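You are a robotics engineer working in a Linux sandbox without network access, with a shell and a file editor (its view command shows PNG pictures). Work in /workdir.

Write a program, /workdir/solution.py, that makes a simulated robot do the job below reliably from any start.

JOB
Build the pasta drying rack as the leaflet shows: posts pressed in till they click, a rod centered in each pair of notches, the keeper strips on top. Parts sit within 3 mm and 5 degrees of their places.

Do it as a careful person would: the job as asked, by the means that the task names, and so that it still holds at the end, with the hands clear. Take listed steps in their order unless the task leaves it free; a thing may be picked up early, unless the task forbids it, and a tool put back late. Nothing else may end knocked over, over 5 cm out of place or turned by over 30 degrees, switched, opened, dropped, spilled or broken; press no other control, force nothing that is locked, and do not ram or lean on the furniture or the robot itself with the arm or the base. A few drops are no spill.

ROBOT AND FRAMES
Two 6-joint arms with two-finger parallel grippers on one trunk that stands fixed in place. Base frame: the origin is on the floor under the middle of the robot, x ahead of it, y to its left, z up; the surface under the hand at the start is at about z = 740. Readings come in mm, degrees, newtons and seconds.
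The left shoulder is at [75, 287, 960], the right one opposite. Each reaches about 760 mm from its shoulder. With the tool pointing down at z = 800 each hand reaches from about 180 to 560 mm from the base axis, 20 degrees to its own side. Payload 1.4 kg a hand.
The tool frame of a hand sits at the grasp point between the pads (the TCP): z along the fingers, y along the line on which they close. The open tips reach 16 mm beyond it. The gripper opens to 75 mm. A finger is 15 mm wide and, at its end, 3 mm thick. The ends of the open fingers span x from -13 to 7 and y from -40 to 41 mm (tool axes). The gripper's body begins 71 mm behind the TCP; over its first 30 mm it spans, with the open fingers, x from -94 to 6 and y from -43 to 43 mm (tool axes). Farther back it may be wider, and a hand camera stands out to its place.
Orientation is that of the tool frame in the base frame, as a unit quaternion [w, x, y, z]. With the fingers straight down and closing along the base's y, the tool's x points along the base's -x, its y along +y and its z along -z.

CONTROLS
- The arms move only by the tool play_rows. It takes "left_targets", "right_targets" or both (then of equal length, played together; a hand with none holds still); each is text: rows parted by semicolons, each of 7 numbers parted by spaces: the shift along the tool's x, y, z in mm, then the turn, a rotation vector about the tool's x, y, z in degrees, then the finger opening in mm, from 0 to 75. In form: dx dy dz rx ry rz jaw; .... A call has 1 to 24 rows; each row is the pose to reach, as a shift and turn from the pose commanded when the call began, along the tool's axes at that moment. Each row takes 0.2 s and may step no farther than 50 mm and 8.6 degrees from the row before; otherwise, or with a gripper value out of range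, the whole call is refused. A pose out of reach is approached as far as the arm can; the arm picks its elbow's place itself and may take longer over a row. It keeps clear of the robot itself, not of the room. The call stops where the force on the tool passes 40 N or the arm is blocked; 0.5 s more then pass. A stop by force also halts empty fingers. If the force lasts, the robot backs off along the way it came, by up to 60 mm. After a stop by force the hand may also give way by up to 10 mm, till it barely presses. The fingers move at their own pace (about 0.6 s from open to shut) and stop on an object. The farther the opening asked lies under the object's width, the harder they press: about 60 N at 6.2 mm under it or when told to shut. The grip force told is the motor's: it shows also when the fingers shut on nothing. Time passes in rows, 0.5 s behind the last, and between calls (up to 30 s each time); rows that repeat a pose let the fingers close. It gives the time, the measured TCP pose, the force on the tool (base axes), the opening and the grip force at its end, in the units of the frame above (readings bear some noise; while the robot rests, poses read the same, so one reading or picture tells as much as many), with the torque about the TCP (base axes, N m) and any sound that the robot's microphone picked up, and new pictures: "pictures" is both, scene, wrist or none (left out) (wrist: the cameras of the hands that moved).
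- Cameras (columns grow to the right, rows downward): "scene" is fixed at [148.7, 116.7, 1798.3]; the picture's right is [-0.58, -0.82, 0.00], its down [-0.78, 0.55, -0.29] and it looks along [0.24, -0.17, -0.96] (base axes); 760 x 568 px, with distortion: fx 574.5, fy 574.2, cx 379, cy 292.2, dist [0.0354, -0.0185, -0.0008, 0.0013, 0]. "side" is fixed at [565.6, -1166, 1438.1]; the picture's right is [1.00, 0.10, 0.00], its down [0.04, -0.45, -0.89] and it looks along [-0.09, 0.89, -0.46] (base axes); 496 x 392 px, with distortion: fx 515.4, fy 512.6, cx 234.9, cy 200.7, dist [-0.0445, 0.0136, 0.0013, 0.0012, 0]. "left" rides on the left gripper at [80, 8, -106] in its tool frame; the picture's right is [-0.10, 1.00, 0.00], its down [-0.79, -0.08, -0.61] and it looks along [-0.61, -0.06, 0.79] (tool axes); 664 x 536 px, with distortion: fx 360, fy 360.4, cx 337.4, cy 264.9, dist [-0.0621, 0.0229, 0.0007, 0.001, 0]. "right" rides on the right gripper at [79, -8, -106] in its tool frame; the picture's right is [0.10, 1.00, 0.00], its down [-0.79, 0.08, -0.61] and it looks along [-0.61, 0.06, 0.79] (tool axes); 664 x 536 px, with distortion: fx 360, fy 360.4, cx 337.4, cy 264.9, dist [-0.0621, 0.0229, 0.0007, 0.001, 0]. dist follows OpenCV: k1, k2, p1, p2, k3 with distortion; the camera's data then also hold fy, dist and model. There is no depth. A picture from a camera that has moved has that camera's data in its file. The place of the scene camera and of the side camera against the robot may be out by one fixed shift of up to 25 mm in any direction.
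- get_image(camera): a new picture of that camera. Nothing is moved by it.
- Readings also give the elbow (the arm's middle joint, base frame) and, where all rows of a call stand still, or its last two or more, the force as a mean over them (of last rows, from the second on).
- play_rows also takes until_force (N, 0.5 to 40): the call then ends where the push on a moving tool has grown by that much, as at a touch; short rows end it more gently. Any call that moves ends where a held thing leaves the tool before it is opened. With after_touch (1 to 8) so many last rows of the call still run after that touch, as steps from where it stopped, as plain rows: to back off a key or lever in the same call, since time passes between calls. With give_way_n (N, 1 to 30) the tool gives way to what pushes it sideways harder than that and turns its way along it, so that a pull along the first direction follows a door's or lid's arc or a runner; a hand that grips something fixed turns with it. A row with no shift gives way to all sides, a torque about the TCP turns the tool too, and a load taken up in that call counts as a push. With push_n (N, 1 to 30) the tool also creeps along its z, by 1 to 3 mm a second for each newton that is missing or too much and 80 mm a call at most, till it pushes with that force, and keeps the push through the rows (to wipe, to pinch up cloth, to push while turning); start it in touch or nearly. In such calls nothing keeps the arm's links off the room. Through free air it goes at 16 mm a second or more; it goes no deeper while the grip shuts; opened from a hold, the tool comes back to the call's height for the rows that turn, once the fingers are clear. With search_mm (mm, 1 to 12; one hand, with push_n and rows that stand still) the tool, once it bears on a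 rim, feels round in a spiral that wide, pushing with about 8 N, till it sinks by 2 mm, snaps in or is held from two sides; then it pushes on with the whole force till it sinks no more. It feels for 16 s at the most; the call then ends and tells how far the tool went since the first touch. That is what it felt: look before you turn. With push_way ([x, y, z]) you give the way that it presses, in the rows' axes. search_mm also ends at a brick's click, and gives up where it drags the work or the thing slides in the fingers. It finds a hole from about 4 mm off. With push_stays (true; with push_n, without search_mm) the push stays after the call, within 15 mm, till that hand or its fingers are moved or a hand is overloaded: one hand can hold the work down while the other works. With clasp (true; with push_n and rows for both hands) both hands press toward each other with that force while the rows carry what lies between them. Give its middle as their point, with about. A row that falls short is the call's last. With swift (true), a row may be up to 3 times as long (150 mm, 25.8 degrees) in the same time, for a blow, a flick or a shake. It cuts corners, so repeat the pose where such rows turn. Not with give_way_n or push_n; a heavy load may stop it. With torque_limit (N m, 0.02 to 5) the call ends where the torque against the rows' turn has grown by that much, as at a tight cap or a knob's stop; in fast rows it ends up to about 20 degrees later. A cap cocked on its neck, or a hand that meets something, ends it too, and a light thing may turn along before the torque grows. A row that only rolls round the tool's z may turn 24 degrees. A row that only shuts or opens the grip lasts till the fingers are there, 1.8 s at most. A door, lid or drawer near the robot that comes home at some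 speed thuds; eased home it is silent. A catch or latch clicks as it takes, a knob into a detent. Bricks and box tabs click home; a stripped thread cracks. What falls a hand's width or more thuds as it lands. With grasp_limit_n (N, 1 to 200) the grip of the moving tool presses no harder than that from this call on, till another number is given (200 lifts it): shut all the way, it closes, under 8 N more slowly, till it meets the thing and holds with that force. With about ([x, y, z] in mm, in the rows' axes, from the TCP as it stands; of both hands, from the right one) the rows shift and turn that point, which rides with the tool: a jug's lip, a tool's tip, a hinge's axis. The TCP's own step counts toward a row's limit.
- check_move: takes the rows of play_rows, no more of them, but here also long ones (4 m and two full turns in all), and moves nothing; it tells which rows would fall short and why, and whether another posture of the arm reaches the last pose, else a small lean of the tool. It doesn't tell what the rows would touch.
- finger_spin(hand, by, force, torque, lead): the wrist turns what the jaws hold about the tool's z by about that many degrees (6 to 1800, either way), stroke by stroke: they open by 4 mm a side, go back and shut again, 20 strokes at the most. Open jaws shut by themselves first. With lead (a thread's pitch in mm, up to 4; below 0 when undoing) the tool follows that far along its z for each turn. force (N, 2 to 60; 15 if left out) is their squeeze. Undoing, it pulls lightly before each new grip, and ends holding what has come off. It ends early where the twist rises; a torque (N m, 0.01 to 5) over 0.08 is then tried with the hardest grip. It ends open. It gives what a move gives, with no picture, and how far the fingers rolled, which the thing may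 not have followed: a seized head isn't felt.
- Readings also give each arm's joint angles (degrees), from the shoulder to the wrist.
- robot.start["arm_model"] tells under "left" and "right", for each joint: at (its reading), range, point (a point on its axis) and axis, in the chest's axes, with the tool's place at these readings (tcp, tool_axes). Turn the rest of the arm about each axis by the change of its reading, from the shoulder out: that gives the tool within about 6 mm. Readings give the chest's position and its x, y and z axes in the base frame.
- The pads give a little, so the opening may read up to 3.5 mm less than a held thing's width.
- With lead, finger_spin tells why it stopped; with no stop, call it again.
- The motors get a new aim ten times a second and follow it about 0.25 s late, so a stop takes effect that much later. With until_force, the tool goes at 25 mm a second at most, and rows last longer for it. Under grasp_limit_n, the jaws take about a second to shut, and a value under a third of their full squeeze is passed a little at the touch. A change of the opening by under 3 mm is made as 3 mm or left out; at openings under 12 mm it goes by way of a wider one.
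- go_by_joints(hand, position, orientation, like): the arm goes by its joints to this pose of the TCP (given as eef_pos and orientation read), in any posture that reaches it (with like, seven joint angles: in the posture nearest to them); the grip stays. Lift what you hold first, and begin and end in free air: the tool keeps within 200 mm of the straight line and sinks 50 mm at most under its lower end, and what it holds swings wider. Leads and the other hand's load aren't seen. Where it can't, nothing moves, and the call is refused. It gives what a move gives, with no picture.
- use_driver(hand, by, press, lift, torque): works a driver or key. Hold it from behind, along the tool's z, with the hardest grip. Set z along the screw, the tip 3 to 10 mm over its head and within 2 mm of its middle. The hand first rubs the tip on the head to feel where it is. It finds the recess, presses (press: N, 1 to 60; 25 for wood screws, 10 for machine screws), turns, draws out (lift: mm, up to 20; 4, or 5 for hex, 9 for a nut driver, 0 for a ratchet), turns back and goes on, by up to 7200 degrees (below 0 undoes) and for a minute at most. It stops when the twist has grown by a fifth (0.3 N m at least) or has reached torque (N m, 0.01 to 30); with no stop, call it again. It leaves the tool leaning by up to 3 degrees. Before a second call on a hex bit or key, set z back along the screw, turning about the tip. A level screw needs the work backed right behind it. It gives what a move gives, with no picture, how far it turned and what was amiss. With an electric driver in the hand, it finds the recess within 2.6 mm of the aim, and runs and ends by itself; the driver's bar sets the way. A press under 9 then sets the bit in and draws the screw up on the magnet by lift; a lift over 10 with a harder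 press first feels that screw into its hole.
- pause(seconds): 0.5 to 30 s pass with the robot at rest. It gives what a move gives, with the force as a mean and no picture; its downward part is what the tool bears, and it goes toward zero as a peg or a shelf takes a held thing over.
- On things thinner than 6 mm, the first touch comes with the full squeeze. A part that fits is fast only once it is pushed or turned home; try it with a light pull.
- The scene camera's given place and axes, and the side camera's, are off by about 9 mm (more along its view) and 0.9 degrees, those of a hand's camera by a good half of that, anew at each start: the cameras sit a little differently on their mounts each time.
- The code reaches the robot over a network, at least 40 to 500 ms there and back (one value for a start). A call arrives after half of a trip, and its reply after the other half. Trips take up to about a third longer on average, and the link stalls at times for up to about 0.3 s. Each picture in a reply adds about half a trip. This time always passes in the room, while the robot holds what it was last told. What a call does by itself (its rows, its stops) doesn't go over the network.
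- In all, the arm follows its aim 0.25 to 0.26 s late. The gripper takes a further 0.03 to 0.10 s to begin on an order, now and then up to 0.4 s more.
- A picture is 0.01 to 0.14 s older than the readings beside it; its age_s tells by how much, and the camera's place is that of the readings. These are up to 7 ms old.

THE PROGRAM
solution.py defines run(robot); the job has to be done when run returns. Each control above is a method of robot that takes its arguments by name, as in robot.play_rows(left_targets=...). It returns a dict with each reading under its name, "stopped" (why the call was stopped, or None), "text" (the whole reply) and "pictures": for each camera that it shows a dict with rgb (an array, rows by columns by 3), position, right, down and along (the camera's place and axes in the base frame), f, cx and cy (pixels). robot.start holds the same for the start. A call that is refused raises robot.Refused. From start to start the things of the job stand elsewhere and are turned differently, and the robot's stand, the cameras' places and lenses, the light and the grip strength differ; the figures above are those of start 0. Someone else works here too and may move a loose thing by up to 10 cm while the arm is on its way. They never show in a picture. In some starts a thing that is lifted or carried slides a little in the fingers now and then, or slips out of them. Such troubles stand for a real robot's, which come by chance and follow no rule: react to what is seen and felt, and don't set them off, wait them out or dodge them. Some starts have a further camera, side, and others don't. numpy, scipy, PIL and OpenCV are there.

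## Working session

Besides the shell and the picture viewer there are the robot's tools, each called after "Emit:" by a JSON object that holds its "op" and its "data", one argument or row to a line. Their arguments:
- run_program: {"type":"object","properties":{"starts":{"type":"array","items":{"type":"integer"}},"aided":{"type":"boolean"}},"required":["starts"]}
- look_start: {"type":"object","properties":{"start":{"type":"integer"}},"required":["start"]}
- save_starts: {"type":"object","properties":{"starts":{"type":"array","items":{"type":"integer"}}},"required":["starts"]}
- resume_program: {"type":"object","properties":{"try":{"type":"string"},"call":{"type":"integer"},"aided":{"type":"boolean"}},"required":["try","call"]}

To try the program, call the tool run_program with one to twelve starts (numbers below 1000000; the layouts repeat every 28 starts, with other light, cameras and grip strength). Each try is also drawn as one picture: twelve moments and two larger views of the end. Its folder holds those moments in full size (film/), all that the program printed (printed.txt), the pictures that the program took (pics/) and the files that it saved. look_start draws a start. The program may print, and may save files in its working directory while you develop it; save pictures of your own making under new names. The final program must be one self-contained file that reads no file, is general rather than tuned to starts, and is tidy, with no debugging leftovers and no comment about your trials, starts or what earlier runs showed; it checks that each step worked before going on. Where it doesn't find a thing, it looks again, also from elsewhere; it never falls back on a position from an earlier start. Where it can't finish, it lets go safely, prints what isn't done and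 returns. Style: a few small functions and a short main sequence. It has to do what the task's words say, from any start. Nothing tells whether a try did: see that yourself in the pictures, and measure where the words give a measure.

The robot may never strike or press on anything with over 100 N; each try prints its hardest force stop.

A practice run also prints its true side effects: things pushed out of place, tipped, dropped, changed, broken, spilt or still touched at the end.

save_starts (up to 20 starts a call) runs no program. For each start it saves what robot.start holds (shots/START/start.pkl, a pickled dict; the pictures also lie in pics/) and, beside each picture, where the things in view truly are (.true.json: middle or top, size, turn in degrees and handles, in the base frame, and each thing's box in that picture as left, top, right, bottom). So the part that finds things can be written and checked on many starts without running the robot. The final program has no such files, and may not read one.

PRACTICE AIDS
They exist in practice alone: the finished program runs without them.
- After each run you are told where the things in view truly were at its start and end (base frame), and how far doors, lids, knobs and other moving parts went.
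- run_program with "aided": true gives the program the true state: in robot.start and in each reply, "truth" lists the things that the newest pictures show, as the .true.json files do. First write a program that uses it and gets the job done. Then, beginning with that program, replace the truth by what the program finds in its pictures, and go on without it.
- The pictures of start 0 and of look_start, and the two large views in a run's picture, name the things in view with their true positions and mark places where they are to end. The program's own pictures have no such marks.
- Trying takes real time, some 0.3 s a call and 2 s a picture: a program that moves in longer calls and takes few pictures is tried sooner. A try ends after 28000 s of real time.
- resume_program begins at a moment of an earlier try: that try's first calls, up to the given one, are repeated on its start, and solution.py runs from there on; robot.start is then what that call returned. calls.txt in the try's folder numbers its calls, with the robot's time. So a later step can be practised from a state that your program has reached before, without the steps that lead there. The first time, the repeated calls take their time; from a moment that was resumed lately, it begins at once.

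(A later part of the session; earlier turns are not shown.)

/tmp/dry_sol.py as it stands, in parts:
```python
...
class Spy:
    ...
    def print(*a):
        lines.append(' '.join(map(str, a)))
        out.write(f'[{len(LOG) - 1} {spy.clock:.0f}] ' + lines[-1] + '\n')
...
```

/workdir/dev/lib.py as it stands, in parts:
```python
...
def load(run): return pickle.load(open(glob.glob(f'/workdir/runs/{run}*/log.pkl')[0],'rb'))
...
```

Emit:
{"op": "run_program", "data": {
  "starts": [148,149,150,151,152,153,154,155,156,157,158,159]
}}

```text
start 148: the program ran to its end; ended at 1490 s after 753 calls; force stops 0; side effects: none; picture: runs/026_start148/film.png
truly, at the start (base frame, mm): pasta rack base middle [457.0, 60.0, 753.0], turned 80.0 degrees; notched rail middle [295.0, 53.0, 751.0], turned -87.0 degrees; keeper strip middle [424.0, -184.0, 746.0], turned 3.0 degrees; notched rail middle [236.0, 57.0, 751.0], turned -88.0 degrees; keeper strip middle [405.0, -237.0, 746.0], turned -1.0 degrees; drying rod middle [244.0, 370.0, 758.0], turned -84.0 degrees; drying rod middle [278.0, 374.0, 758.0], turned -84.0 degrees; drying rod middle [313.0, 377.0, 758.0], turned -84.0 degrees; drying rod middle [348.0, 381.0, 758.0], turned -84.0 degrees; drying rod middle [380.0, 384.0, 758.0], turned -84.0 degrees; drying rod middle [418.0, 388.0, 758.0], turned -84.0 degrees; drying rod middle [452.0, 392.0, 758.0], turned -84.0 degrees; drying rod middle [485.0, 395.0, 758.0], turned -84.0 degrees; drying rod middle [522.0, 399.0, 758.0], turned -84.0 degrees; rack post middle [365.0, -313.0, 872.0], turned -110.0 degrees; rack post middle [431.0, -337.0, 872.0], turned -110.0 degrees
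truly, at the end (base frame, mm): pasta rack base middle [357.0, 62.0, 753.0], turned 91.0 degrees; notched rail middle [296.0, 61.0, 968.0], turned -89.0 degrees; keeper strip middle [419.0, 63.0, 985.0], turned 91.0 degrees; notched rail middle [419.0, 62.0, 968.0], turned -89.0 degrees; keeper strip middle [295.0, 61.0, 985.0], turned 91.0 degrees; drying rod middle [355.0, 190.0, 972.0], turned -180.0 degrees; drying rod middle [356.0, 158.0, 973.0], turned -179.0 degrees; drying rod middle [358.0, -2.0, 972.0], turned -179.0 degrees; drying rod middle [359.0, -67.0, 972.0], turned -179.0 degrees; drying rod middle [358.0, -35.0, 972.0], turned -179.0 degrees; drying rod middle [357.0, 30.0, 972.0], turned -180.0 degrees; drying rod middle [357.0, 62.0, 972.0], turned -179.0 degrees; drying rod middle [357.0, 93.0, 973.0], turned -179.0 degrees; drying rod middle [356.0, 126.0, 972.0], turned -179.0 degrees; rack post middle [421.0, -98.0, 875.0], turned -75.0 degrees; rack post middle [297.0, -99.0, 875.0], turned -61.0 degrees
fill: a move ended early: stopped in row 8 (left hand): the held thing left the tool; the commanded pose is now the measured one
The rack is built.

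start 149: the program ran to its end; ended at 1439 s after 779 calls; force stops 0; side effects: none; picture: runs/026_start149/film.png
truly, at the start (base frame, mm): pasta rack base middle [434.0, 105.0, 753.0], turned -99.0 degrees; notched rail middle [292.0, 150.0, 751.0], turned -90.0 degrees; keeper strip middle [432.0, -131.0, 746.0], turned 0.0 degrees; notched rail middle [233.0, 159.0, 751.0], turned -96.0 degrees; keeper strip middle [408.0, -170.0, 746.0], turned 0.0 degrees; drying rod middle [287.0, 475.0, 758.0], turned -96.0 degrees; drying rod middle [322.0, 471.0, 758.0], turned -96.0 degrees; drying rod middle [357.0, 468.0, 758.0], turned -96.0 degrees; drying rod middle [391.0, 464.0, 758.0], turned -96.0 degrees; drying rod middle [424.0, 460.0, 758.0], turned -96.0 degrees; drying rod middle [461.0, 456.0, 758.0], turned -96.0 degrees; drying rod middle [496.0, 452.0, 758.0], turned -96.0 degrees; drying rod middle [528.0, 448.0, 758.0], turned -96.0 degrees; drying rod middle [565.0, 444.0, 758.0], turned -96.0 degrees; rack post middle [424.0, -331.0, 872.0], turned -71.0 degrees; rack post middle [490.0, -308.0, 872.0], turned -71.0 degrees
truly, at the end (base frame, mm): pasta rack base middle [351.0, 115.0, 753.0], turned -89.0 degrees; notched rail middle [413.0, 116.0, 968.0], turned -89.0 degrees; keeper strip middle [413.0, 115.0, 985.0], turned -89.0 degrees; notched rail middle [289.0, 114.0, 968.0], turned -89.0 degrees; keeper strip middle [289.0, 113.0, 985.0], turned 91.0 degrees; drying rod middle [349.0, 243.0, 972.0], turned -179.0 degrees; drying rod middle [351.0, 147.0, 973.0], turned -179.0 degrees; drying rod middle [352.0, 51.0, 972.0], turned -179.0 degrees; drying rod middle [354.0, -13.0, 972.0], turned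 -179.0 degrees; drying rod middle [354.0, 19.0, 972.0], turned -179.0 degrees; drying rod middle [352.0, 83.0, 973.0], turned -179.0 degrees; drying rod middle [352.0, 115.0, 973.0], turned -179.0 degrees; drying rod middle [350.0, 178.0, 972.0], turned -179.0 degrees; drying rod middle [348.0, 211.0, 972.0], turned -179.0 degrees; rack post middle [293.0, -47.0, 875.0], turned -21.0 degrees; rack post middle [417.0, -44.0, 875.0], turned -37.0 degrees
The rack is built.

start 150: the program ran to its end; ended at 3250 s after 1801 calls; force stops 0; side effects: none; picture: runs/026_start150/film.png
truly, at the start (base frame, mm): pasta rack base middle [454.0, 179.0, 753.0], turned -85.0 degrees; notched rail middle [315.0, 186.0, 751.0], turned -93.0 degrees; keeper strip middle [415.0, -71.0, 746.0], turned -7.0 degrees; notched rail middle [263.0, 214.0, 751.0], turned -91.0 degrees; keeper strip middle [415.0, -140.0, 746.0], turned -3.0 degrees; drying rod middle [234.0, 527.0, 758.0], turned -89.0 degrees; drying rod middle [269.0, 527.0, 758.0], turned -89.0 degrees; drying rod middle [304.0, 528.0, 758.0], turned -89.0 degrees; drying rod middle [339.0, 529.0, 758.0], turned -89.0 degrees; drying rod middle [371.0, 529.0, 758.0], turned -89.0 degrees; drying rod middle [409.0, 530.0, 758.0], turned -89.0 degrees; drying rod middle [444.0, 531.0, 758.0], turned -89.0 degrees; drying rod middle [476.0, 531.0, 758.0], turned -89.0 degrees; drying rod middle [514.0, 532.0, 758.0], turned -89.0 degrees; rack post middle [325.0, -265.0, 872.0], turned -86.0 degrees; rack post middle [395.0, -260.0, 872.0], turned -86.0 degrees
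truly, at the end (base frame, mm): pasta rack base middle [359.0, 191.0, 753.0], turned -92.0 degrees; notched rail middle [297.0, 192.0, 968.0], turned -92.0 degrees; keeper strip middle [415.0, -71.0, 746.0], turned -7.0 degrees; notched rail middle [420.0, 189.0, 968.0], turned -92.0 degrees; keeper strip middle [415.0, -140.0, 746.0], turned -3.0 degrees; drying rod middle [355.0, 95.0, 972.0], turned 178.0 degrees; drying rod middle [355.0, 63.0, 972.0], turned 179.0 degrees; drying rod middle [358.0, 158.0, 972.0], turned 178.0 degrees; drying rod middle [361.0, 190.0, 972.0], turned 178.0 degrees; drying rod middle [363.0, 600.0, 758.0], turned -82.0 degrees; drying rod middle [374.0, 597.0, 763.0], turned -82.0 degrees; drying rod middle [431.0, 620.0, 758.0], turned -82.0 degrees; drying rod middle [362.0, 222.0, 972.0], turned 178.0 degrees; drying rod middle [502.0, 619.0, 758.0], turned -82.0 degrees; rack post middle [302.0, 353.0, 875.0], turned -53.0 degrees; rack post middle [426.0, 349.0, 875.0], turned 8.0 degrees
fill: a move ended early: stopped in row 4 (right hand): the held thing left the tool; the commanded pose is now the measured one
fill: missed a rod
fill: missed a rod
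fill: missed a rod
fill: missed a rod
fill: missed a rod
fill: a rod is not where it was
fill: missed a rod
fill: missed a rod
fill: missed a rod
fill: a rod is not where it was
fill: missed a rod
fill: missed a rod
fill: missed a rod
fill: missed a rod
fill: missed a rod
fill: missed a rod
fill: a rod is not where it was
fill: missed a rod
fill: missed a rod
fill: a rod is not where it was
fill: missed a rod
fill: a rod is not where it was
fill: missed a rod
fill: missed a rod
fill: missed a rod
fill: missed a rod
fill: missed a rod
fill: a rod is not where it was
fill: missed a rod
fill: missed a rod
fill: missed a rod
fill: missed a rod
fill: missed a rod
fill: missed a rod
fill: missed a rod
fill: missed a rod
fill: missed a rod
fill: a rod is not where it was
fill: a rod is not where it was
fill: a rod does not go in
fill: the base has moved
fill: a rod does not go in
fill: a rod does not go in
fill: a rod does not go in
Not done: 4 rods to place, 2 strips to place

start 151: the program ran to its end; ended at 2591 s after 2017 calls; force stops 0; side effects: none; picture: runs/026_start151/film.png
truly, at the start (base frame, mm): pasta rack base middle [504.0, 105.0, 753.0], turned -91.0 degrees; notched rail middle [371.0, 99.0, 751.0], turned -93.0 degrees; keeper strip middle [470.0, -114.0, 746.0], turned 0.0 degrees; notched rail middle [291.0, 205.0, 751.0], turned -85.0 degrees; keeper strip middle [483.0, -199.0, 746.0], turned 175.0 degrees; drying rod middle [411.0, 477.0, 758.0], turned -90.0 degrees; drying rod middle [446.0, 477.0, 758.0], turned -90.0 degrees; drying rod middle [481.0, 477.0, 758.0], turned -90.0 degrees; drying rod middle [516.0, 477.0, 758.0], turned -90.0 degrees; drying rod middle [549.0, 477.0, 758.0], turned -90.0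 degrees; drying rod middle [586.0, 477.0, 758.0], turned -90.0 degrees; drying rod middle [621.0, 477.0, 758.0], turned -90.0 degrees; drying rod middle [654.0, 477.0, 758.0], turned -90.0 degrees; drying rod middle [691.0, 477.0, 758.0], turned -90.0 degrees; rack post middle [344.0, -302.0, 872.0], turned -86.0 degrees; rack post middle [414.0, -297.0, 872.0], turned -86.0 degrees
truly, at the end (base frame, mm): pasta rack base middle [345.0, 126.0, 753.0], turned -92.0 degrees; notched rail middle [407.0, 124.0, 968.0], turned -92.0 degrees; keeper strip middle [470.0, -114.0, 746.0], turned 0.0 degrees; notched rail middle [283.0, 128.0, 968.0], turned -92.0 degrees; keeper strip middle [483.0, -199.0, 746.0], turned 175.0 degrees; drying rod middle [342.0, -2.0, 972.0], turned 178.0 degrees; drying rod middle [342.0, 30.0, 972.0], turned 178.0 degrees; drying rod middle [344.0, 62.0, 972.0], turned 178.0 degrees; drying rod middle [343.0, 94.0, 972.0], turned 178.0 degrees; drying rod middle [345.0, 126.0, 972.0], turned 178.0 degrees; drying rod middle [345.0, 158.0, 972.0], turned 178.0 degrees; drying rod middle [345.0, 190.0, 972.0], turned 178.0 degrees; drying rod middle [345.0, 222.0, 972.0], turned 178.0 degrees; drying rod middle [350.0, 268.0, 985.0], turned 179.0 degrees; rack post middle [287.0, 288.0, 875.0], turned 7.0 degrees; rack post middle [402.0, -36.0, 875.0], turned -41.0 degrees
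bring_base_near: a move ended early: stopped in row 6 (right hand): the held thing left the tool; the commanded pose is now the measured one
fill: a rod does not go in
fill: a rod does not go in
fill: a rod does not go in
fill: a rod does not go in
fill: a rod does not go in
fill: a rod does not go in
fill: a rod does not go in
fill: a rod does not go in
fill: a rod does not go in
put_down: no place to put a rod down
put_down: no place to put a rod down
put_down: no place to put a rod down
Not done: 1 rods to place, 2 strips to place

start 152: the program ran to its end; ended at 1253 s after 735 calls; force stops 0; side effects: none; picture: runs/026_start152/film.png
truly, at the start (base frame, mm): pasta rack base middle [471.0, -25.0, 753.0], turned -87.0 degrees; notched rail middle [334.0, -65.0, 751.0], turned -91.0 degrees; keeper strip middle [565.0, -274.0, 746.0], turned 1.0 degrees; notched rail middle [278.0, -60.0, 751.0], turned -92.0 degrees; keeper strip middle [455.0, -347.0, 746.0], turned 0.0 degrees; drying rod middle [300.0, 276.0, 758.0], turned -81.0 degrees; drying rod middle [335.0, 282.0, 758.0], turned -81.0 degrees; drying rod middle [369.0, 287.0, 758.0], turned -81.0 degrees; drying rod middle [404.0, 293.0, 758.0], turned -81.0 degrees; drying rod middle [436.0, 298.0, 758.0], turned -81.0 degrees; drying rod middle [473.0, 304.0, 758.0], turned -81.0 degrees; drying rod middle [507.0, 310.0, 758.0], turned -81.0 degrees; drying rod middle [539.0, 316.0, 758.0], turned -81.0 degrees; drying rod middle [576.0, 322.0, 758.0], turned -81.0 degrees; rack post middle [361.0, -417.0, 872.0], turned -104.0 degrees; rack post middle [429.0, -433.0, 872.0], turned -104.0 degrees
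truly, at the end (base frame, mm): pasta rack base middle [348.0, -35.0, 753.0], turned -87.0 degrees; notched rail middle [410.0, -32.0, 968.0], turned -87.0 degrees; keeper strip middle [409.0, -31.0, 985.0], turned 93.0 degrees; notched rail middle [285.0, -38.0, 968.0], turned -87.0 degrees; keeper strip middle [285.0, -39.0, 985.0], turned 93.0 degrees; drying rod middle [346.0, -3.0, 972.0], turned 3.0 degrees; drying rod middle [349.0, -99.0, 972.0], turned 3.0 degrees; drying rod middle [353.0, -163.0, 972.0], turned 3.0 degrees; drying rod middle [351.0, -131.0, 972.0], turned 3.0 degrees; drying rod middle [349.0, -67.0, 972.0], turned 3.0 degrees; drying rod middle [347.0, -35.0, 972.0], turned 3.0 degrees; drying rod middle [344.0, 29.0, 972.0], turned 3.0 degrees; drying rod middle [342.0, 61.0, 972.0], turned 3.0 degrees; drying rod middle [341.0, 93.0, 972.0], turned 3.0 degrees; rack post middle [294.0, -198.0, 875.0], turned -66.0 degrees; rack post middle [277.0, 122.0, 875.0], turned -32.0 degrees
The rack is built.

start 153: the program ran to its end; ended at 1393 s after 747 calls; force stops 0; side effects: none; picture: runs/026_start153/film.png
truly, at the start (base frame, mm): pasta rack base middle [376.0, 157.0, 753.0], turned -93.0 degrees; notched rail middle [246.0, 160.0, 751.0], turned -90.0 degrees; keeper strip middle [406.0, -77.0, 746.0], turned -4.0 degrees; notched rail middle [173.0, 183.0, 751.0], turned 89.0 degrees; keeper strip middle [415.0, -134.0, 746.0], turned 2.0 degrees; drying rod middle [225.0, 531.0, 758.0], turned -101.0 degrees; drying rod middle [260.0, 524.0, 758.0], turned -101.0 degrees; drying rod middle [294.0, 518.0, 758.0], turned -101.0 degrees; drying rod middle [328.0, 511.0, 758.0], turned -101.0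 degrees; drying rod middle [360.0, 504.0, 758.0], turned -101.0 degrees; drying rod middle [397.0, 497.0, 758.0], turned -101.0 degrees; drying rod middle [431.0, 490.0, 758.0], turned -101.0 degrees; drying rod middle [463.0, 484.0, 758.0], turned -101.0 degrees; drying rod middle [500.0, 477.0, 758.0], turned -101.0 degrees; rack post middle [325.0, -257.0, 872.0], turned -83.0 degrees; rack post middle [394.0, -249.0, 872.0], turned -83.0 degrees
truly, at the end (base frame, mm): pasta rack base middle [353.0, 164.0, 753.0], turned -88.0 degrees; notched rail middle [415.0, 166.0, 968.0], turned -88.0 degrees; keeper strip middle [415.0, 166.0, 985.0], turned -88.0 degrees; notched rail middle [291.0, 162.0, 968.0], turned 92.0 degrees; keeper strip middle [290.0, 162.0, 985.0], turned 92.0 degrees; drying rod middle [349.0, 259.0, 972.0], turned -178.0 degrees; drying rod middle [351.0, 228.0, 972.0], turned -178.0 degrees; drying rod middle [354.0, 131.0, 973.0], turned -178.0 degrees; drying rod middle [357.0, 36.0, 972.0], turned -178.0 degrees; drying rod middle [356.0, 67.0, 972.0], turned -178.0 degrees; drying rod middle [355.0, 99.0, 972.0], turned -178.0 degrees; drying rod middle [354.0, 163.0, 972.0], turned -178.0 degrees; drying rod middle [348.0, 292.0, 972.0], turned -178.0 degrees; drying rod middle [351.0, 195.0, 972.0], turned -178.0 degrees; rack post middle [286.0, 322.0, 875.0], turned 20.0 degrees; rack post middle [410.0, 326.0, 875.0], turned -50.0 degrees
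The rack is built.

start 154: the program ran to its end; ended at 1386 s after 837 calls; force stops 0; side effects: none; picture: runs/026_start154/film.png
truly, at the start (base frame, mm): pasta rack base middle [463.0, 167.0, 753.0], turned -83.0 degrees; notched rail middle [299.0, 149.0, 751.0], turned -92.0 degrees; keeper strip middle [436.0, -79.0, 746.0], turned 7.0 degrees; notched rail middle [240.0, 186.0, 751.0], turned -87.0 degrees; keeper strip middle [219.0, -193.0, 746.0], turned -87.0 degrees; drying rod middle [288.0, 494.0, 758.0], turned -88.0 degrees; drying rod middle [323.0, 496.0, 758.0], turned -88.0 degrees; drying rod middle [358.0, 497.0, 758.0], turned -88.0 degrees; drying rod middle [393.0, 498.0, 758.0], turned -88.0 degrees; drying rod middle [425.0, 500.0, 758.0], turned -88.0 degrees; drying rod middle [463.0, 501.0, 758.0], turned -88.0 degrees; drying rod middle [498.0, 503.0, 758.0], turned -88.0 degrees; drying rod middle [530.0, 504.0, 758.0], turned -88.0 degrees; drying rod middle [568.0, 506.0, 758.0], turned -88.0 degrees; rack post middle [361.0, -225.0, 872.0], turned -77.0 degrees; rack post middle [429.0, -209.0, 872.0], turned -77.0 degrees
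truly, at the end (base frame, mm): pasta rack base middle [352.0, 165.0, 753.0], turned -88.0 degrees; notched rail middle [290.0, 163.0, 968.0], turned -88.0 degrees; keeper strip middle [414.0, 167.0, 985.0], turned -88.0 degrees; notched rail middle [414.0, 167.0, 968.0], turned -88.0 degrees; keeper strip middle [291.0, 162.0, 985.0], turned -88.0 degrees; drying rod middle [350.0, 261.0, 973.0], turned -178.0 degrees; drying rod middle [354.0, 69.0, 972.0], turned -178.0 degrees; drying rod middle [356.0, 37.0, 972.0], turned -178.0 degrees; drying rod middle [352.0, 165.0, 972.0], turned -178.0 degrees; drying rod middle [354.0, 133.0, 972.0], turned -178.0 degrees; drying rod middle [355.0, 101.0, 972.0], turned -178.0 degrees; drying rod middle [351.0, 197.0, 972.0], turned -178.0 degrees; drying rod middle [349.0, 230.0, 972.0], turned -178.0 degrees; drying rod middle [349.0, 293.0, 972.0], turned -178.0 degrees; rack post middle [285.0, 323.0, 875.0], turned -49.0 degrees; rack post middle [295.0, 3.0, 875.0], turned -60.0 degrees
The rack is built.

start 155: the program ran to its end; ended at 1143 s after 714 calls; force stops 0; side effects: none; picture: runs/026_start155/film.png
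truly, at the start (base frame, mm): pasta rack base middle [449.0, 25.0, 753.0], turned -97.0 degrees; notched rail middle [289.0, 6.0, 751.0], turned -87.0 degrees; keeper strip middle [388.0, -206.0, 746.0], turned 1.0 degrees; notched rail middle [227.0, 28.0, 751.0], turned -93.0 degrees; keeper strip middle [404.0, -259.0, 746.0], turned 1.0 degrees; drying rod middle [281.0, 369.0, 758.0], turned -93.0 degrees; drying rod middle [316.0, 367.0, 758.0], turned -93.0 degrees; drying rod middle [351.0, 365.0, 758.0], turned -93.0 degrees; drying rod middle [386.0, 363.0, 758.0], turned -93.0 degrees; drying rod middle [418.0, 361.0, 758.0], turned -93.0 degrees; drying rod middle [456.0, 359.0, 758.0], turned -93.0 degrees; drying rod middle [491.0, 357.0, 758.0], turned -93.0 degrees; drying rod middle [523.0, 356.0, 758.0], turned -93.0 degrees; drying rod middle [561.0, 353.0, 758.0], turned -93.0 degrees; rack post middle [375.0, -387.0, 872.0], turned -87.0 degrees; rack post middle [445.0, -383.0, 872.0], turned -87.0 degrees
truly, at the end (base frame, mm): pasta rack base middle [367.0, 35.0, 753.0], turned -92.0 degrees; notched rail middle [429.0, 32.0, 968.0], turned -92.0 degrees; keeper strip middle [429.0, 34.0, 985.0], turned 88.0 degrees; notched rail middle [305.0, 36.0, 968.0], turned -92.0 degrees; keeper strip middle [305.0, 36.0, 985.0], turned 88.0 degrees; drying rod middle [371.0, 162.0, 972.0], turned 178.0 degrees; drying rod middle [370.0, 131.0, 972.0], turned 178.0 degrees; drying rod middle [363.0, -62.0, 972.0], turned 178.0 degrees; drying rod middle [363.0, -94.0, 972.0], turned 178.0 degrees; drying rod middle [364.0, -30.0, 972.0], turned 178.0 degrees; drying rod middle [365.0, 3.0, 972.0], turned 178.0 degrees; drying rod middle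 [366.0, 35.0, 972.0], turned 178.0 degrees; drying rod middle [367.0, 66.0, 972.0], turned 178.0 degrees; drying rod middle [369.0, 98.0, 972.0], turned 178.0 degrees; rack post middle [424.0, -127.0, 875.0], turned -42.0 degrees; rack post middle [300.0, -123.0, 875.0], turned -32.0 degrees
The rack is built.

start 156: the program ran to its end; ended at 1454 s after 744 calls; force stops 0; side effects: none; picture: runs/026_start156/film.png
truly, at the start (base frame, mm): pasta rack base middle [418.0, 155.0, 753.0], turned -101.0 degrees; notched rail middle [265.0, 143.0, 751.0], turned -92.0 degrees; keeper strip middle [371.0, -76.0, 746.0], turned -3.0 degrees; notched rail middle [206.0, 218.0, 751.0], turned -89.0 degrees; keeper strip middle [389.0, -144.0, 746.0], turned -2.0 degrees; drying rod middle [298.0, 467.0, 758.0], turned -64.0 degrees; drying rod middle [330.0, 482.0, 758.0], turned -64.0 degrees; drying rod middle [361.0, 497.0, 758.0], turned -64.0 degrees; drying rod middle [393.0, 512.0, 758.0], turned -64.0 degrees; drying rod middle [422.0, 526.0, 758.0], turned -64.0 degrees; drying rod middle [456.0, 543.0, 758.0], turned -64.0 degrees; drying rod middle [488.0, 558.0, 758.0], turned -64.0 degrees; drying rod middle [517.0, 572.0, 758.0], turned -64.0 degrees; drying rod middle [551.0, 588.0, 758.0], turned -64.0 degrees; rack post middle [269.0, -250.0, 872.0], turned -83.0 degrees; rack post middle [339.0, -239.0, 872.0], turned -81.0 degrees
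truly, at the end (base frame, mm): pasta rack base middle [354.0, 153.0, 753.0], turned -91.0 degrees; notched rail middle [416.0, 152.0, 968.0], turned -91.0 degrees; keeper strip middle [293.0, 155.0, 985.0], turned -91.0 degrees; notched rail middle [293.0, 154.0, 968.0], turned -91.0 degrees; keeper strip middle [416.0, 153.0, 985.0], turned -91.0 degrees; drying rod middle [352.0, 57.0, 972.0], turned 179.0 degrees; drying rod middle [352.0, 25.0, 972.0], turned 179.0 degrees; drying rod middle [353.0, 89.0, 972.0], turned 179.0 degrees; drying rod middle [354.0, 121.0, 972.0], turned 179.0 degrees; drying rod middle [355.0, 153.0, 972.0], turned 179.0 degrees; drying rod middle [355.0, 186.0, 972.0], turned 179.0 degrees; drying rod middle [354.0, 217.0, 972.0], turned 179.0 degrees; drying rod middle [356.0, 250.0, 973.0], turned 179.0 degrees; drying rod middle [355.0, 281.0, 972.0], turned 179.0 degrees; rack post middle [295.0, 314.0, 875.0], turned -25.0 degrees; rack post middle [419.0, 312.0, 875.0], turned -37.0 degrees
The rack is built.

start 157: the program ran to its end; ended at 1422 s after 807 calls; force stops 0; side effects: none; picture: runs/026_start157/film.png
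truly, at the start (base frame, mm): pasta rack base middle [367.0, 15.0, 753.0], turned -92.0 degrees; notched rail middle [242.0, -16.0, 751.0], turned -88.0 degrees; keeper strip middle [439.0, -237.0, 746.0], turned 1.0 degrees; notched rail middle [177.0, 22.0, 751.0], turned -86.0 degrees; keeper strip middle [388.0, -289.0, 746.0], turned -1.0 degrees; drying rod middle [206.0, 377.0, 758.0], turned -97.0 degrees; drying rod middle [241.0, 372.0, 758.0], turned -97.0 degrees; drying rod middle [275.0, 367.0, 758.0], turned -97.0 degrees; drying rod middle [310.0, 363.0, 758.0], turned -97.0 degrees; drying rod middle [342.0, 359.0, 758.0], turned -97.0 degrees; drying rod middle [379.0, 354.0, 758.0], turned -97.0 degrees; drying rod middle [414.0, 349.0, 758.0], turned -97.0 degrees; drying rod middle [446.0, 345.0, 758.0], turned -97.0 degrees; drying rod middle [483.0, 340.0, 758.0], turned -97.0 degrees; rack post middle [283.0, -374.0, 872.0], turned -86.0 degrees; rack post middle [353.0, -369.0, 872.0], turned -86.0 degrees
truly, at the end (base frame, mm): pasta rack base middle [365.0, 68.0, 753.0], turned -83.0 degrees; notched rail middle [427.0, 76.0, 968.0], turned -83.0 degrees; keeper strip middle [328.0, 6.0, 985.0], turned 102.0 degrees; notched rail middle [304.0, 61.0, 968.0], turned -83.0 degrees; keeper strip middle [388.0, -289.0, 746.0], turned -1.0 degrees; drying rod middle [351.0, 195.0, 972.0], turned -173.0 degrees; drying rod middle [354.0, 164.0, 972.0], turned -173.0 degrees; drying rod middle [360.0, 132.0, 972.0], turned -173.0 degrees; drying rod middle [342.0, -63.0, 972.0], turned -173.0 degrees; drying rod middle [344.0, -31.0, 972.0], turned -173.0 degrees; drying rod middle [345.0, 2.0, 972.0], turned -173.0 degrees; drying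 rod middle [366.0, 36.0, 972.0], turned -173.0 degrees; drying rod middle [366.0, 69.0, 972.0], turned -173.0 degrees; drying rod middle [363.0, 101.0, 972.0], turned -173.0 degrees; rack post middle [447.0, -83.0, 875.0], turned -42.0 degrees; rack post middle [284.0, 219.0, 875.0], turned -4.0 degrees
fill: the base has moved
fill: no way to bring a strip to its place
fill: the base has moved
fill: the base has moved
fill: no way to bring a strip to its place
fill: no way to bring a strip to its place
fill: no way to bring a strip to its place
fill: the base has moved
fill: a strip does not go in
fill: no way to bring a strip to its place
fill: no way to bring a strip to its place
fill: no way to bring a strip to its place
fill: no way to bring a strip to its place
fill: no way to bring a strip to its place
fill: no way to bring a strip to its place
fill: no way to bring a strip to its place
put_down: no place to put a strip down
put_down: no place to put a strip down
put_down: no place to put a strip down
Not done: 2 strips to place

start 158: the program ran to its end; ended at 1552 s after 839 calls; force stops 0; side effects: none; picture: runs/026_start158/film.png
truly, at the start (base frame, mm): pasta rack base middle [616.0, -8.0, 753.0], turned -91.0 degrees; notched rail middle [407.0, -3.0, 751.0], turned -92.0 degrees; keeper strip middle [480.0, -56.0, 746.0], turned 85.0 degrees; notched rail middle [331.0, -25.0, 751.0], turned -94.0 degrees; keeper strip middle [497.0, -282.0, 746.0], turned -6.0 degrees; drying rod middle [351.0, 385.0, 758.0], turned -107.0 degrees; drying rod middle [385.0, 374.0, 758.0], turned -107.0 degrees; drying rod middle [418.0, 364.0, 758.0], turned -107.0 degrees; drying rod middle [452.0, 354.0, 758.0], turned -107.0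 degrees; drying rod middle [483.0, 344.0, 758.0], turned -107.0 degrees; drying rod middle [519.0, 333.0, 758.0], turned -107.0 degrees; drying rod middle [552.0, 323.0, 758.0], turned -107.0 degrees; drying rod middle [583.0, 313.0, 758.0], turned -107.0 degrees; drying rod middle [619.0, 302.0, 758.0], turned -107.0 degrees; rack post middle [349.0, -387.0, 872.0], turned -102.0 degrees; rack post middle [417.0, -401.0, 872.0], turned -102.0 degrees
truly, at the end (base frame, mm): pasta rack base middle [376.0, -7.0, 753.0], turned -90.0 degrees; notched rail middle [438.0, -8.0, 968.0], turned -90.0 degrees; keeper strip middle [313.0, -7.0, 985.0], turned 90.0 degrees; notched rail middle [314.0, -8.0, 968.0], turned -90.0 degrees; keeper strip middle [437.0, -8.0, 985.0], turned 90.0 degrees; drying rod middle [377.0, -8.0, 972.0], turned 180.0 degrees; drying rod middle [374.0, -72.0, 972.0], turned 180.0 degrees; drying rod middle [376.0, -136.0, 972.0], turned 180.0 degrees; drying rod middle [374.0, -104.0, 972.0], turned 180.0 degrees; drying rod middle [376.0, -40.0, 972.0], turned 179.0 degrees; drying rod middle [375.0, 25.0, 973.0], turned 180.0 degrees; drying rod middle [375.0, 56.0, 972.0], turned 180.0 degrees; drying rod middle [376.0, 88.0, 972.0], turned 180.0 degrees; drying rod middle [376.0, 121.0, 972.0], turned 180.0 degrees; rack post middle [437.0, -168.0, 875.0], turned -70.0 degrees; rack post middle [313.0, -167.0, 875.0], turned -61.0 degrees
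The rack is built.

start 159: the program ran to its end; ended at 1445 s after 827 calls; force stops 0; side effects: none; picture: runs/026_start159/film.png
truly, at the start (base frame, mm): pasta rack base middle [526.0, -47.0, 753.0], turned -95.0 degrees; notched rail middle [323.0, -66.0, 751.0], turned -94.0 degrees; keeper strip middle [462.0, -285.0, 746.0], turned -1.0 degrees; notched rail middle [266.0, 56.0, 751.0], turned -89.0 degrees; keeper strip middle [497.0, -330.0, 746.0], turned 2.0 degrees; drying rod middle [325.0, 360.0, 758.0], turned -97.0 degrees; drying rod middle [360.0, 356.0, 758.0], turned -97.0 degrees; drying rod middle [395.0, 352.0, 758.0], turned -97.0 degrees; drying rod middle [430.0, 348.0, 758.0], turned -97.0 degrees; drying rod middle [462.0, 344.0, 758.0], turned -97.0 degrees; drying rod middle [499.0, 340.0, 758.0], turned -97.0 degrees; drying rod middle [534.0, 336.0, 758.0], turned -97.0 degrees; drying rod middle [566.0, 332.0, 758.0], turned -97.0 degrees; drying rod middle [603.0, 327.0, 758.0], turned -97.0 degrees; rack post middle [373.0, -466.0, 872.0], turned -85.0 degrees; rack post middle [443.0, -459.0, 872.0], turned -85.0 degrees
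truly, at the end (base frame, mm): pasta rack base middle [343.0, -36.0, 753.0], turned -89.0 degrees; notched rail middle [405.0, -35.0, 968.0], turned -89.0 degrees; keeper strip middle [281.0, -37.0, 985.0], turned 91.0 degrees; notched rail middle [280.0, -38.0, 968.0], turned -89.0 degrees; keeper strip middle [405.0, -34.0, 985.0], turned 91.0 degrees; drying rod middle [343.0, -37.0, 972.0], turned -179.0 degrees; drying rod middle [345.0, -132.0, 972.0], turned -179.0 degrees; drying rod middle [347.0, -165.0, 972.0], turned -179.0 degrees; drying rod middle [344.0, -101.0, 972.0], turned -179.0 degrees; drying rod middle [344.0, -69.0, 972.0], turned -179.0 degrees; drying rod middle [342.0, -5.0, 973.0], turned -179.0 degrees; drying rod middle [342.0, 27.0, 972.0], turned -179.0 degrees; drying rod middle [342.0, 59.0, 972.0], turned -179.0 degrees; drying rod middle [340.0, 92.0, 973.0], turned -179.0 degrees; rack post middle [401.0, 125.0, 875.0], turned 2.0 degrees; rack post middle [284.0, -197.0, 875.0], turned -41.0 degrees
fill: a move ended early: stopped in row 5 (left hand): the held thing left the tool; the commanded pose is now the measured one
The rack is built.
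```

```bash
cd /workdir/runs/026_start157; ls; ls pics | wc -l; ls pics | sed -n '100,104p'; ls film; sed -n '600,604p' calls.txt | cut -c1-260; python -c "
import json,glob;f=sorted(glob.glob('pics/*.json'));print(f[50],str(json.load(open(f[50])))[:500])"
```

```text
calls.txt
film
film.png
pics
printed.txt
solution.py
646
160_right.png
161_scene.json
161_scene.png
164_scene.json
164_scene.png
00_0s.png
01_427s.png
02_723s.png
03_820s.png
04_891s.png
05_956s.png
06_1053s.png
07_1104s.png
08_1187s.png
09_1229s.png
10_1327s.png
11_1422s.png
600 927.5 s play_rows
601 930.9 s play_rows
602 930.9 s get_image
603 931.0 s get_image
604 931.1 s get_image
pics/161_scene.json {'position': [650.5, -7.2, 1772.4], 'right': [-0.0054, 1.0, 0.0], 'down': [0.9457, 0.0051, -0.3251], 'along': [-0.3251, -0.0018, -0.9457], 'f': 672.9, 'cx': 379.0, 'cy': 292.2, 'fy': 672.5, 'dist': [0.0354, -0.0185, -0.0008, 0.0013, 0], 'model': 'radial', 'age_s': 0.106}
```

View /workdir/runs/026_start157/film.png

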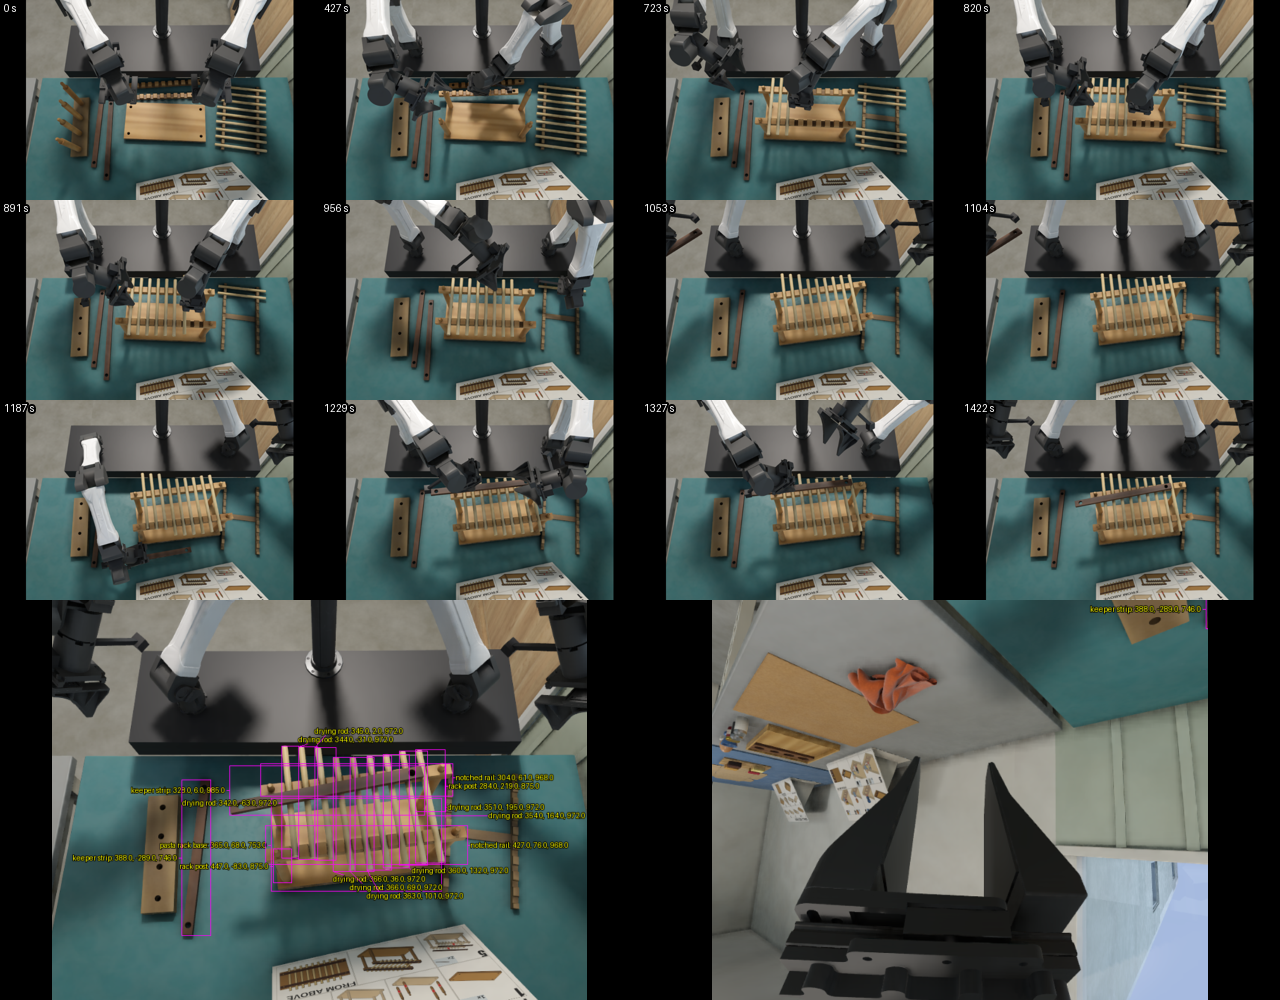

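View /workdir/runs/026_start150/film.png

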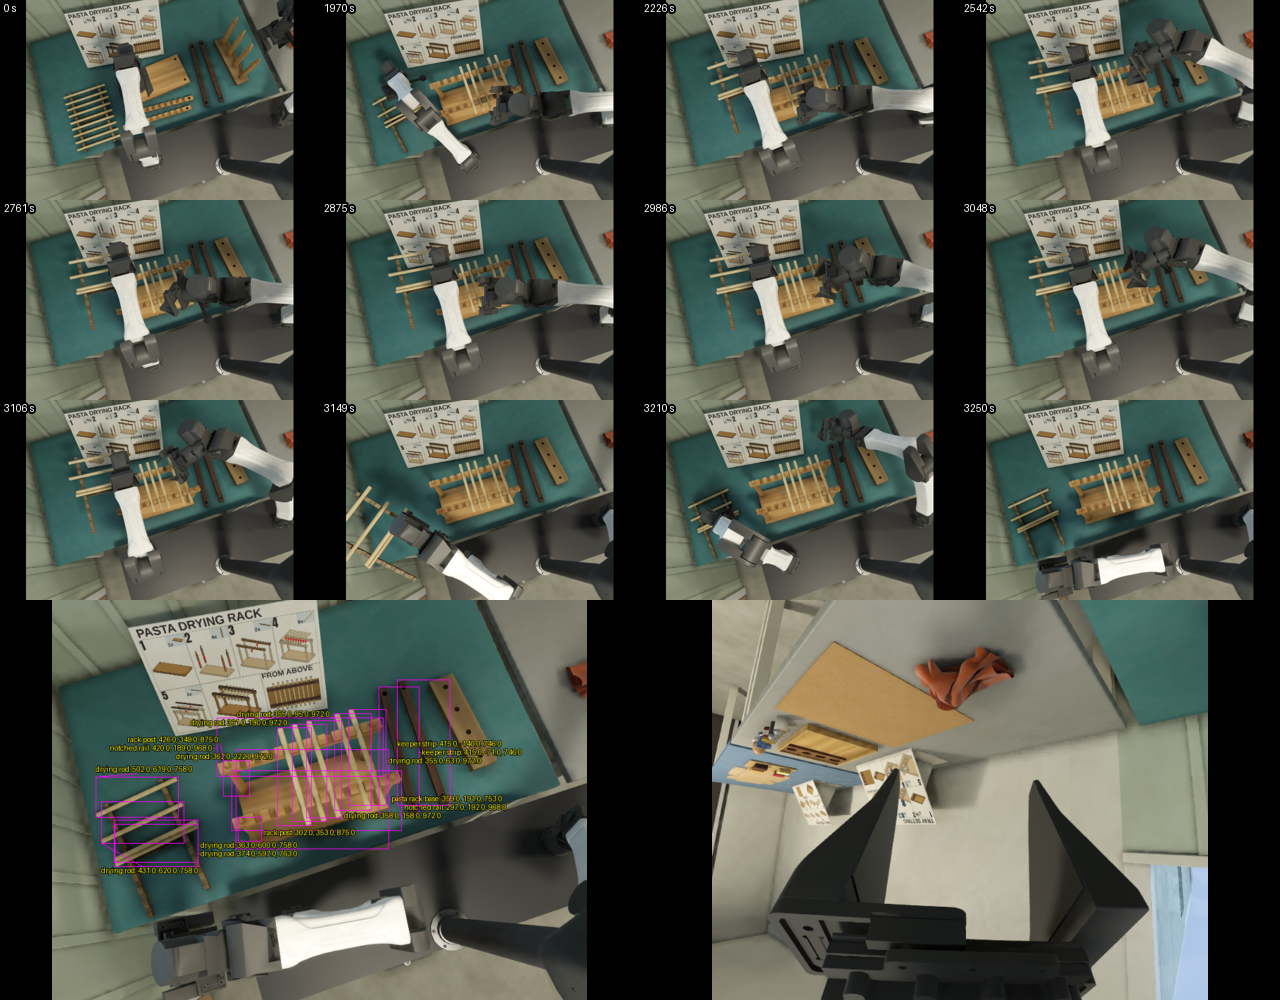

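```bash
cd /workdir; ls; ls runs | tail -20; wc -l src/*.py; md5sum solution.py final_026.py
```

```text
__pycache__
dev
final_026.py
k0.py
pics
runs
shots
solution.py
src
src_014
src_015
src_017
src_018b
src_019
src_020
src_021
src_024
src_025
src_026
start0
summ.py
025_start140
025_start141
025_start142
025_start143
025_start144
025_start145
025_start146
025_start147
026_start148
026_start149
026_start150
026_start151
026_start152
026_start153
026_start154
026_start155
026_start156
026_start157
026_start158
026_start159
  123 src/a_geometry.py
  172 src/b_shapes.py
  237 src/c_estimate.py
  207 src/d_views.py
  196 src/e_finding.py
  232 src/f_motion.py
  128 src/g_grasps.py
  196 src/h_looking.py
  201 src/h_skills.py
  231 src/i_building.py
   26 src/z_main.py
 1949 total
7d0136d81b660432f618352bcfaba289  solution.py
7d0136d81b660432f618352bcfaba289  final_026.py
```

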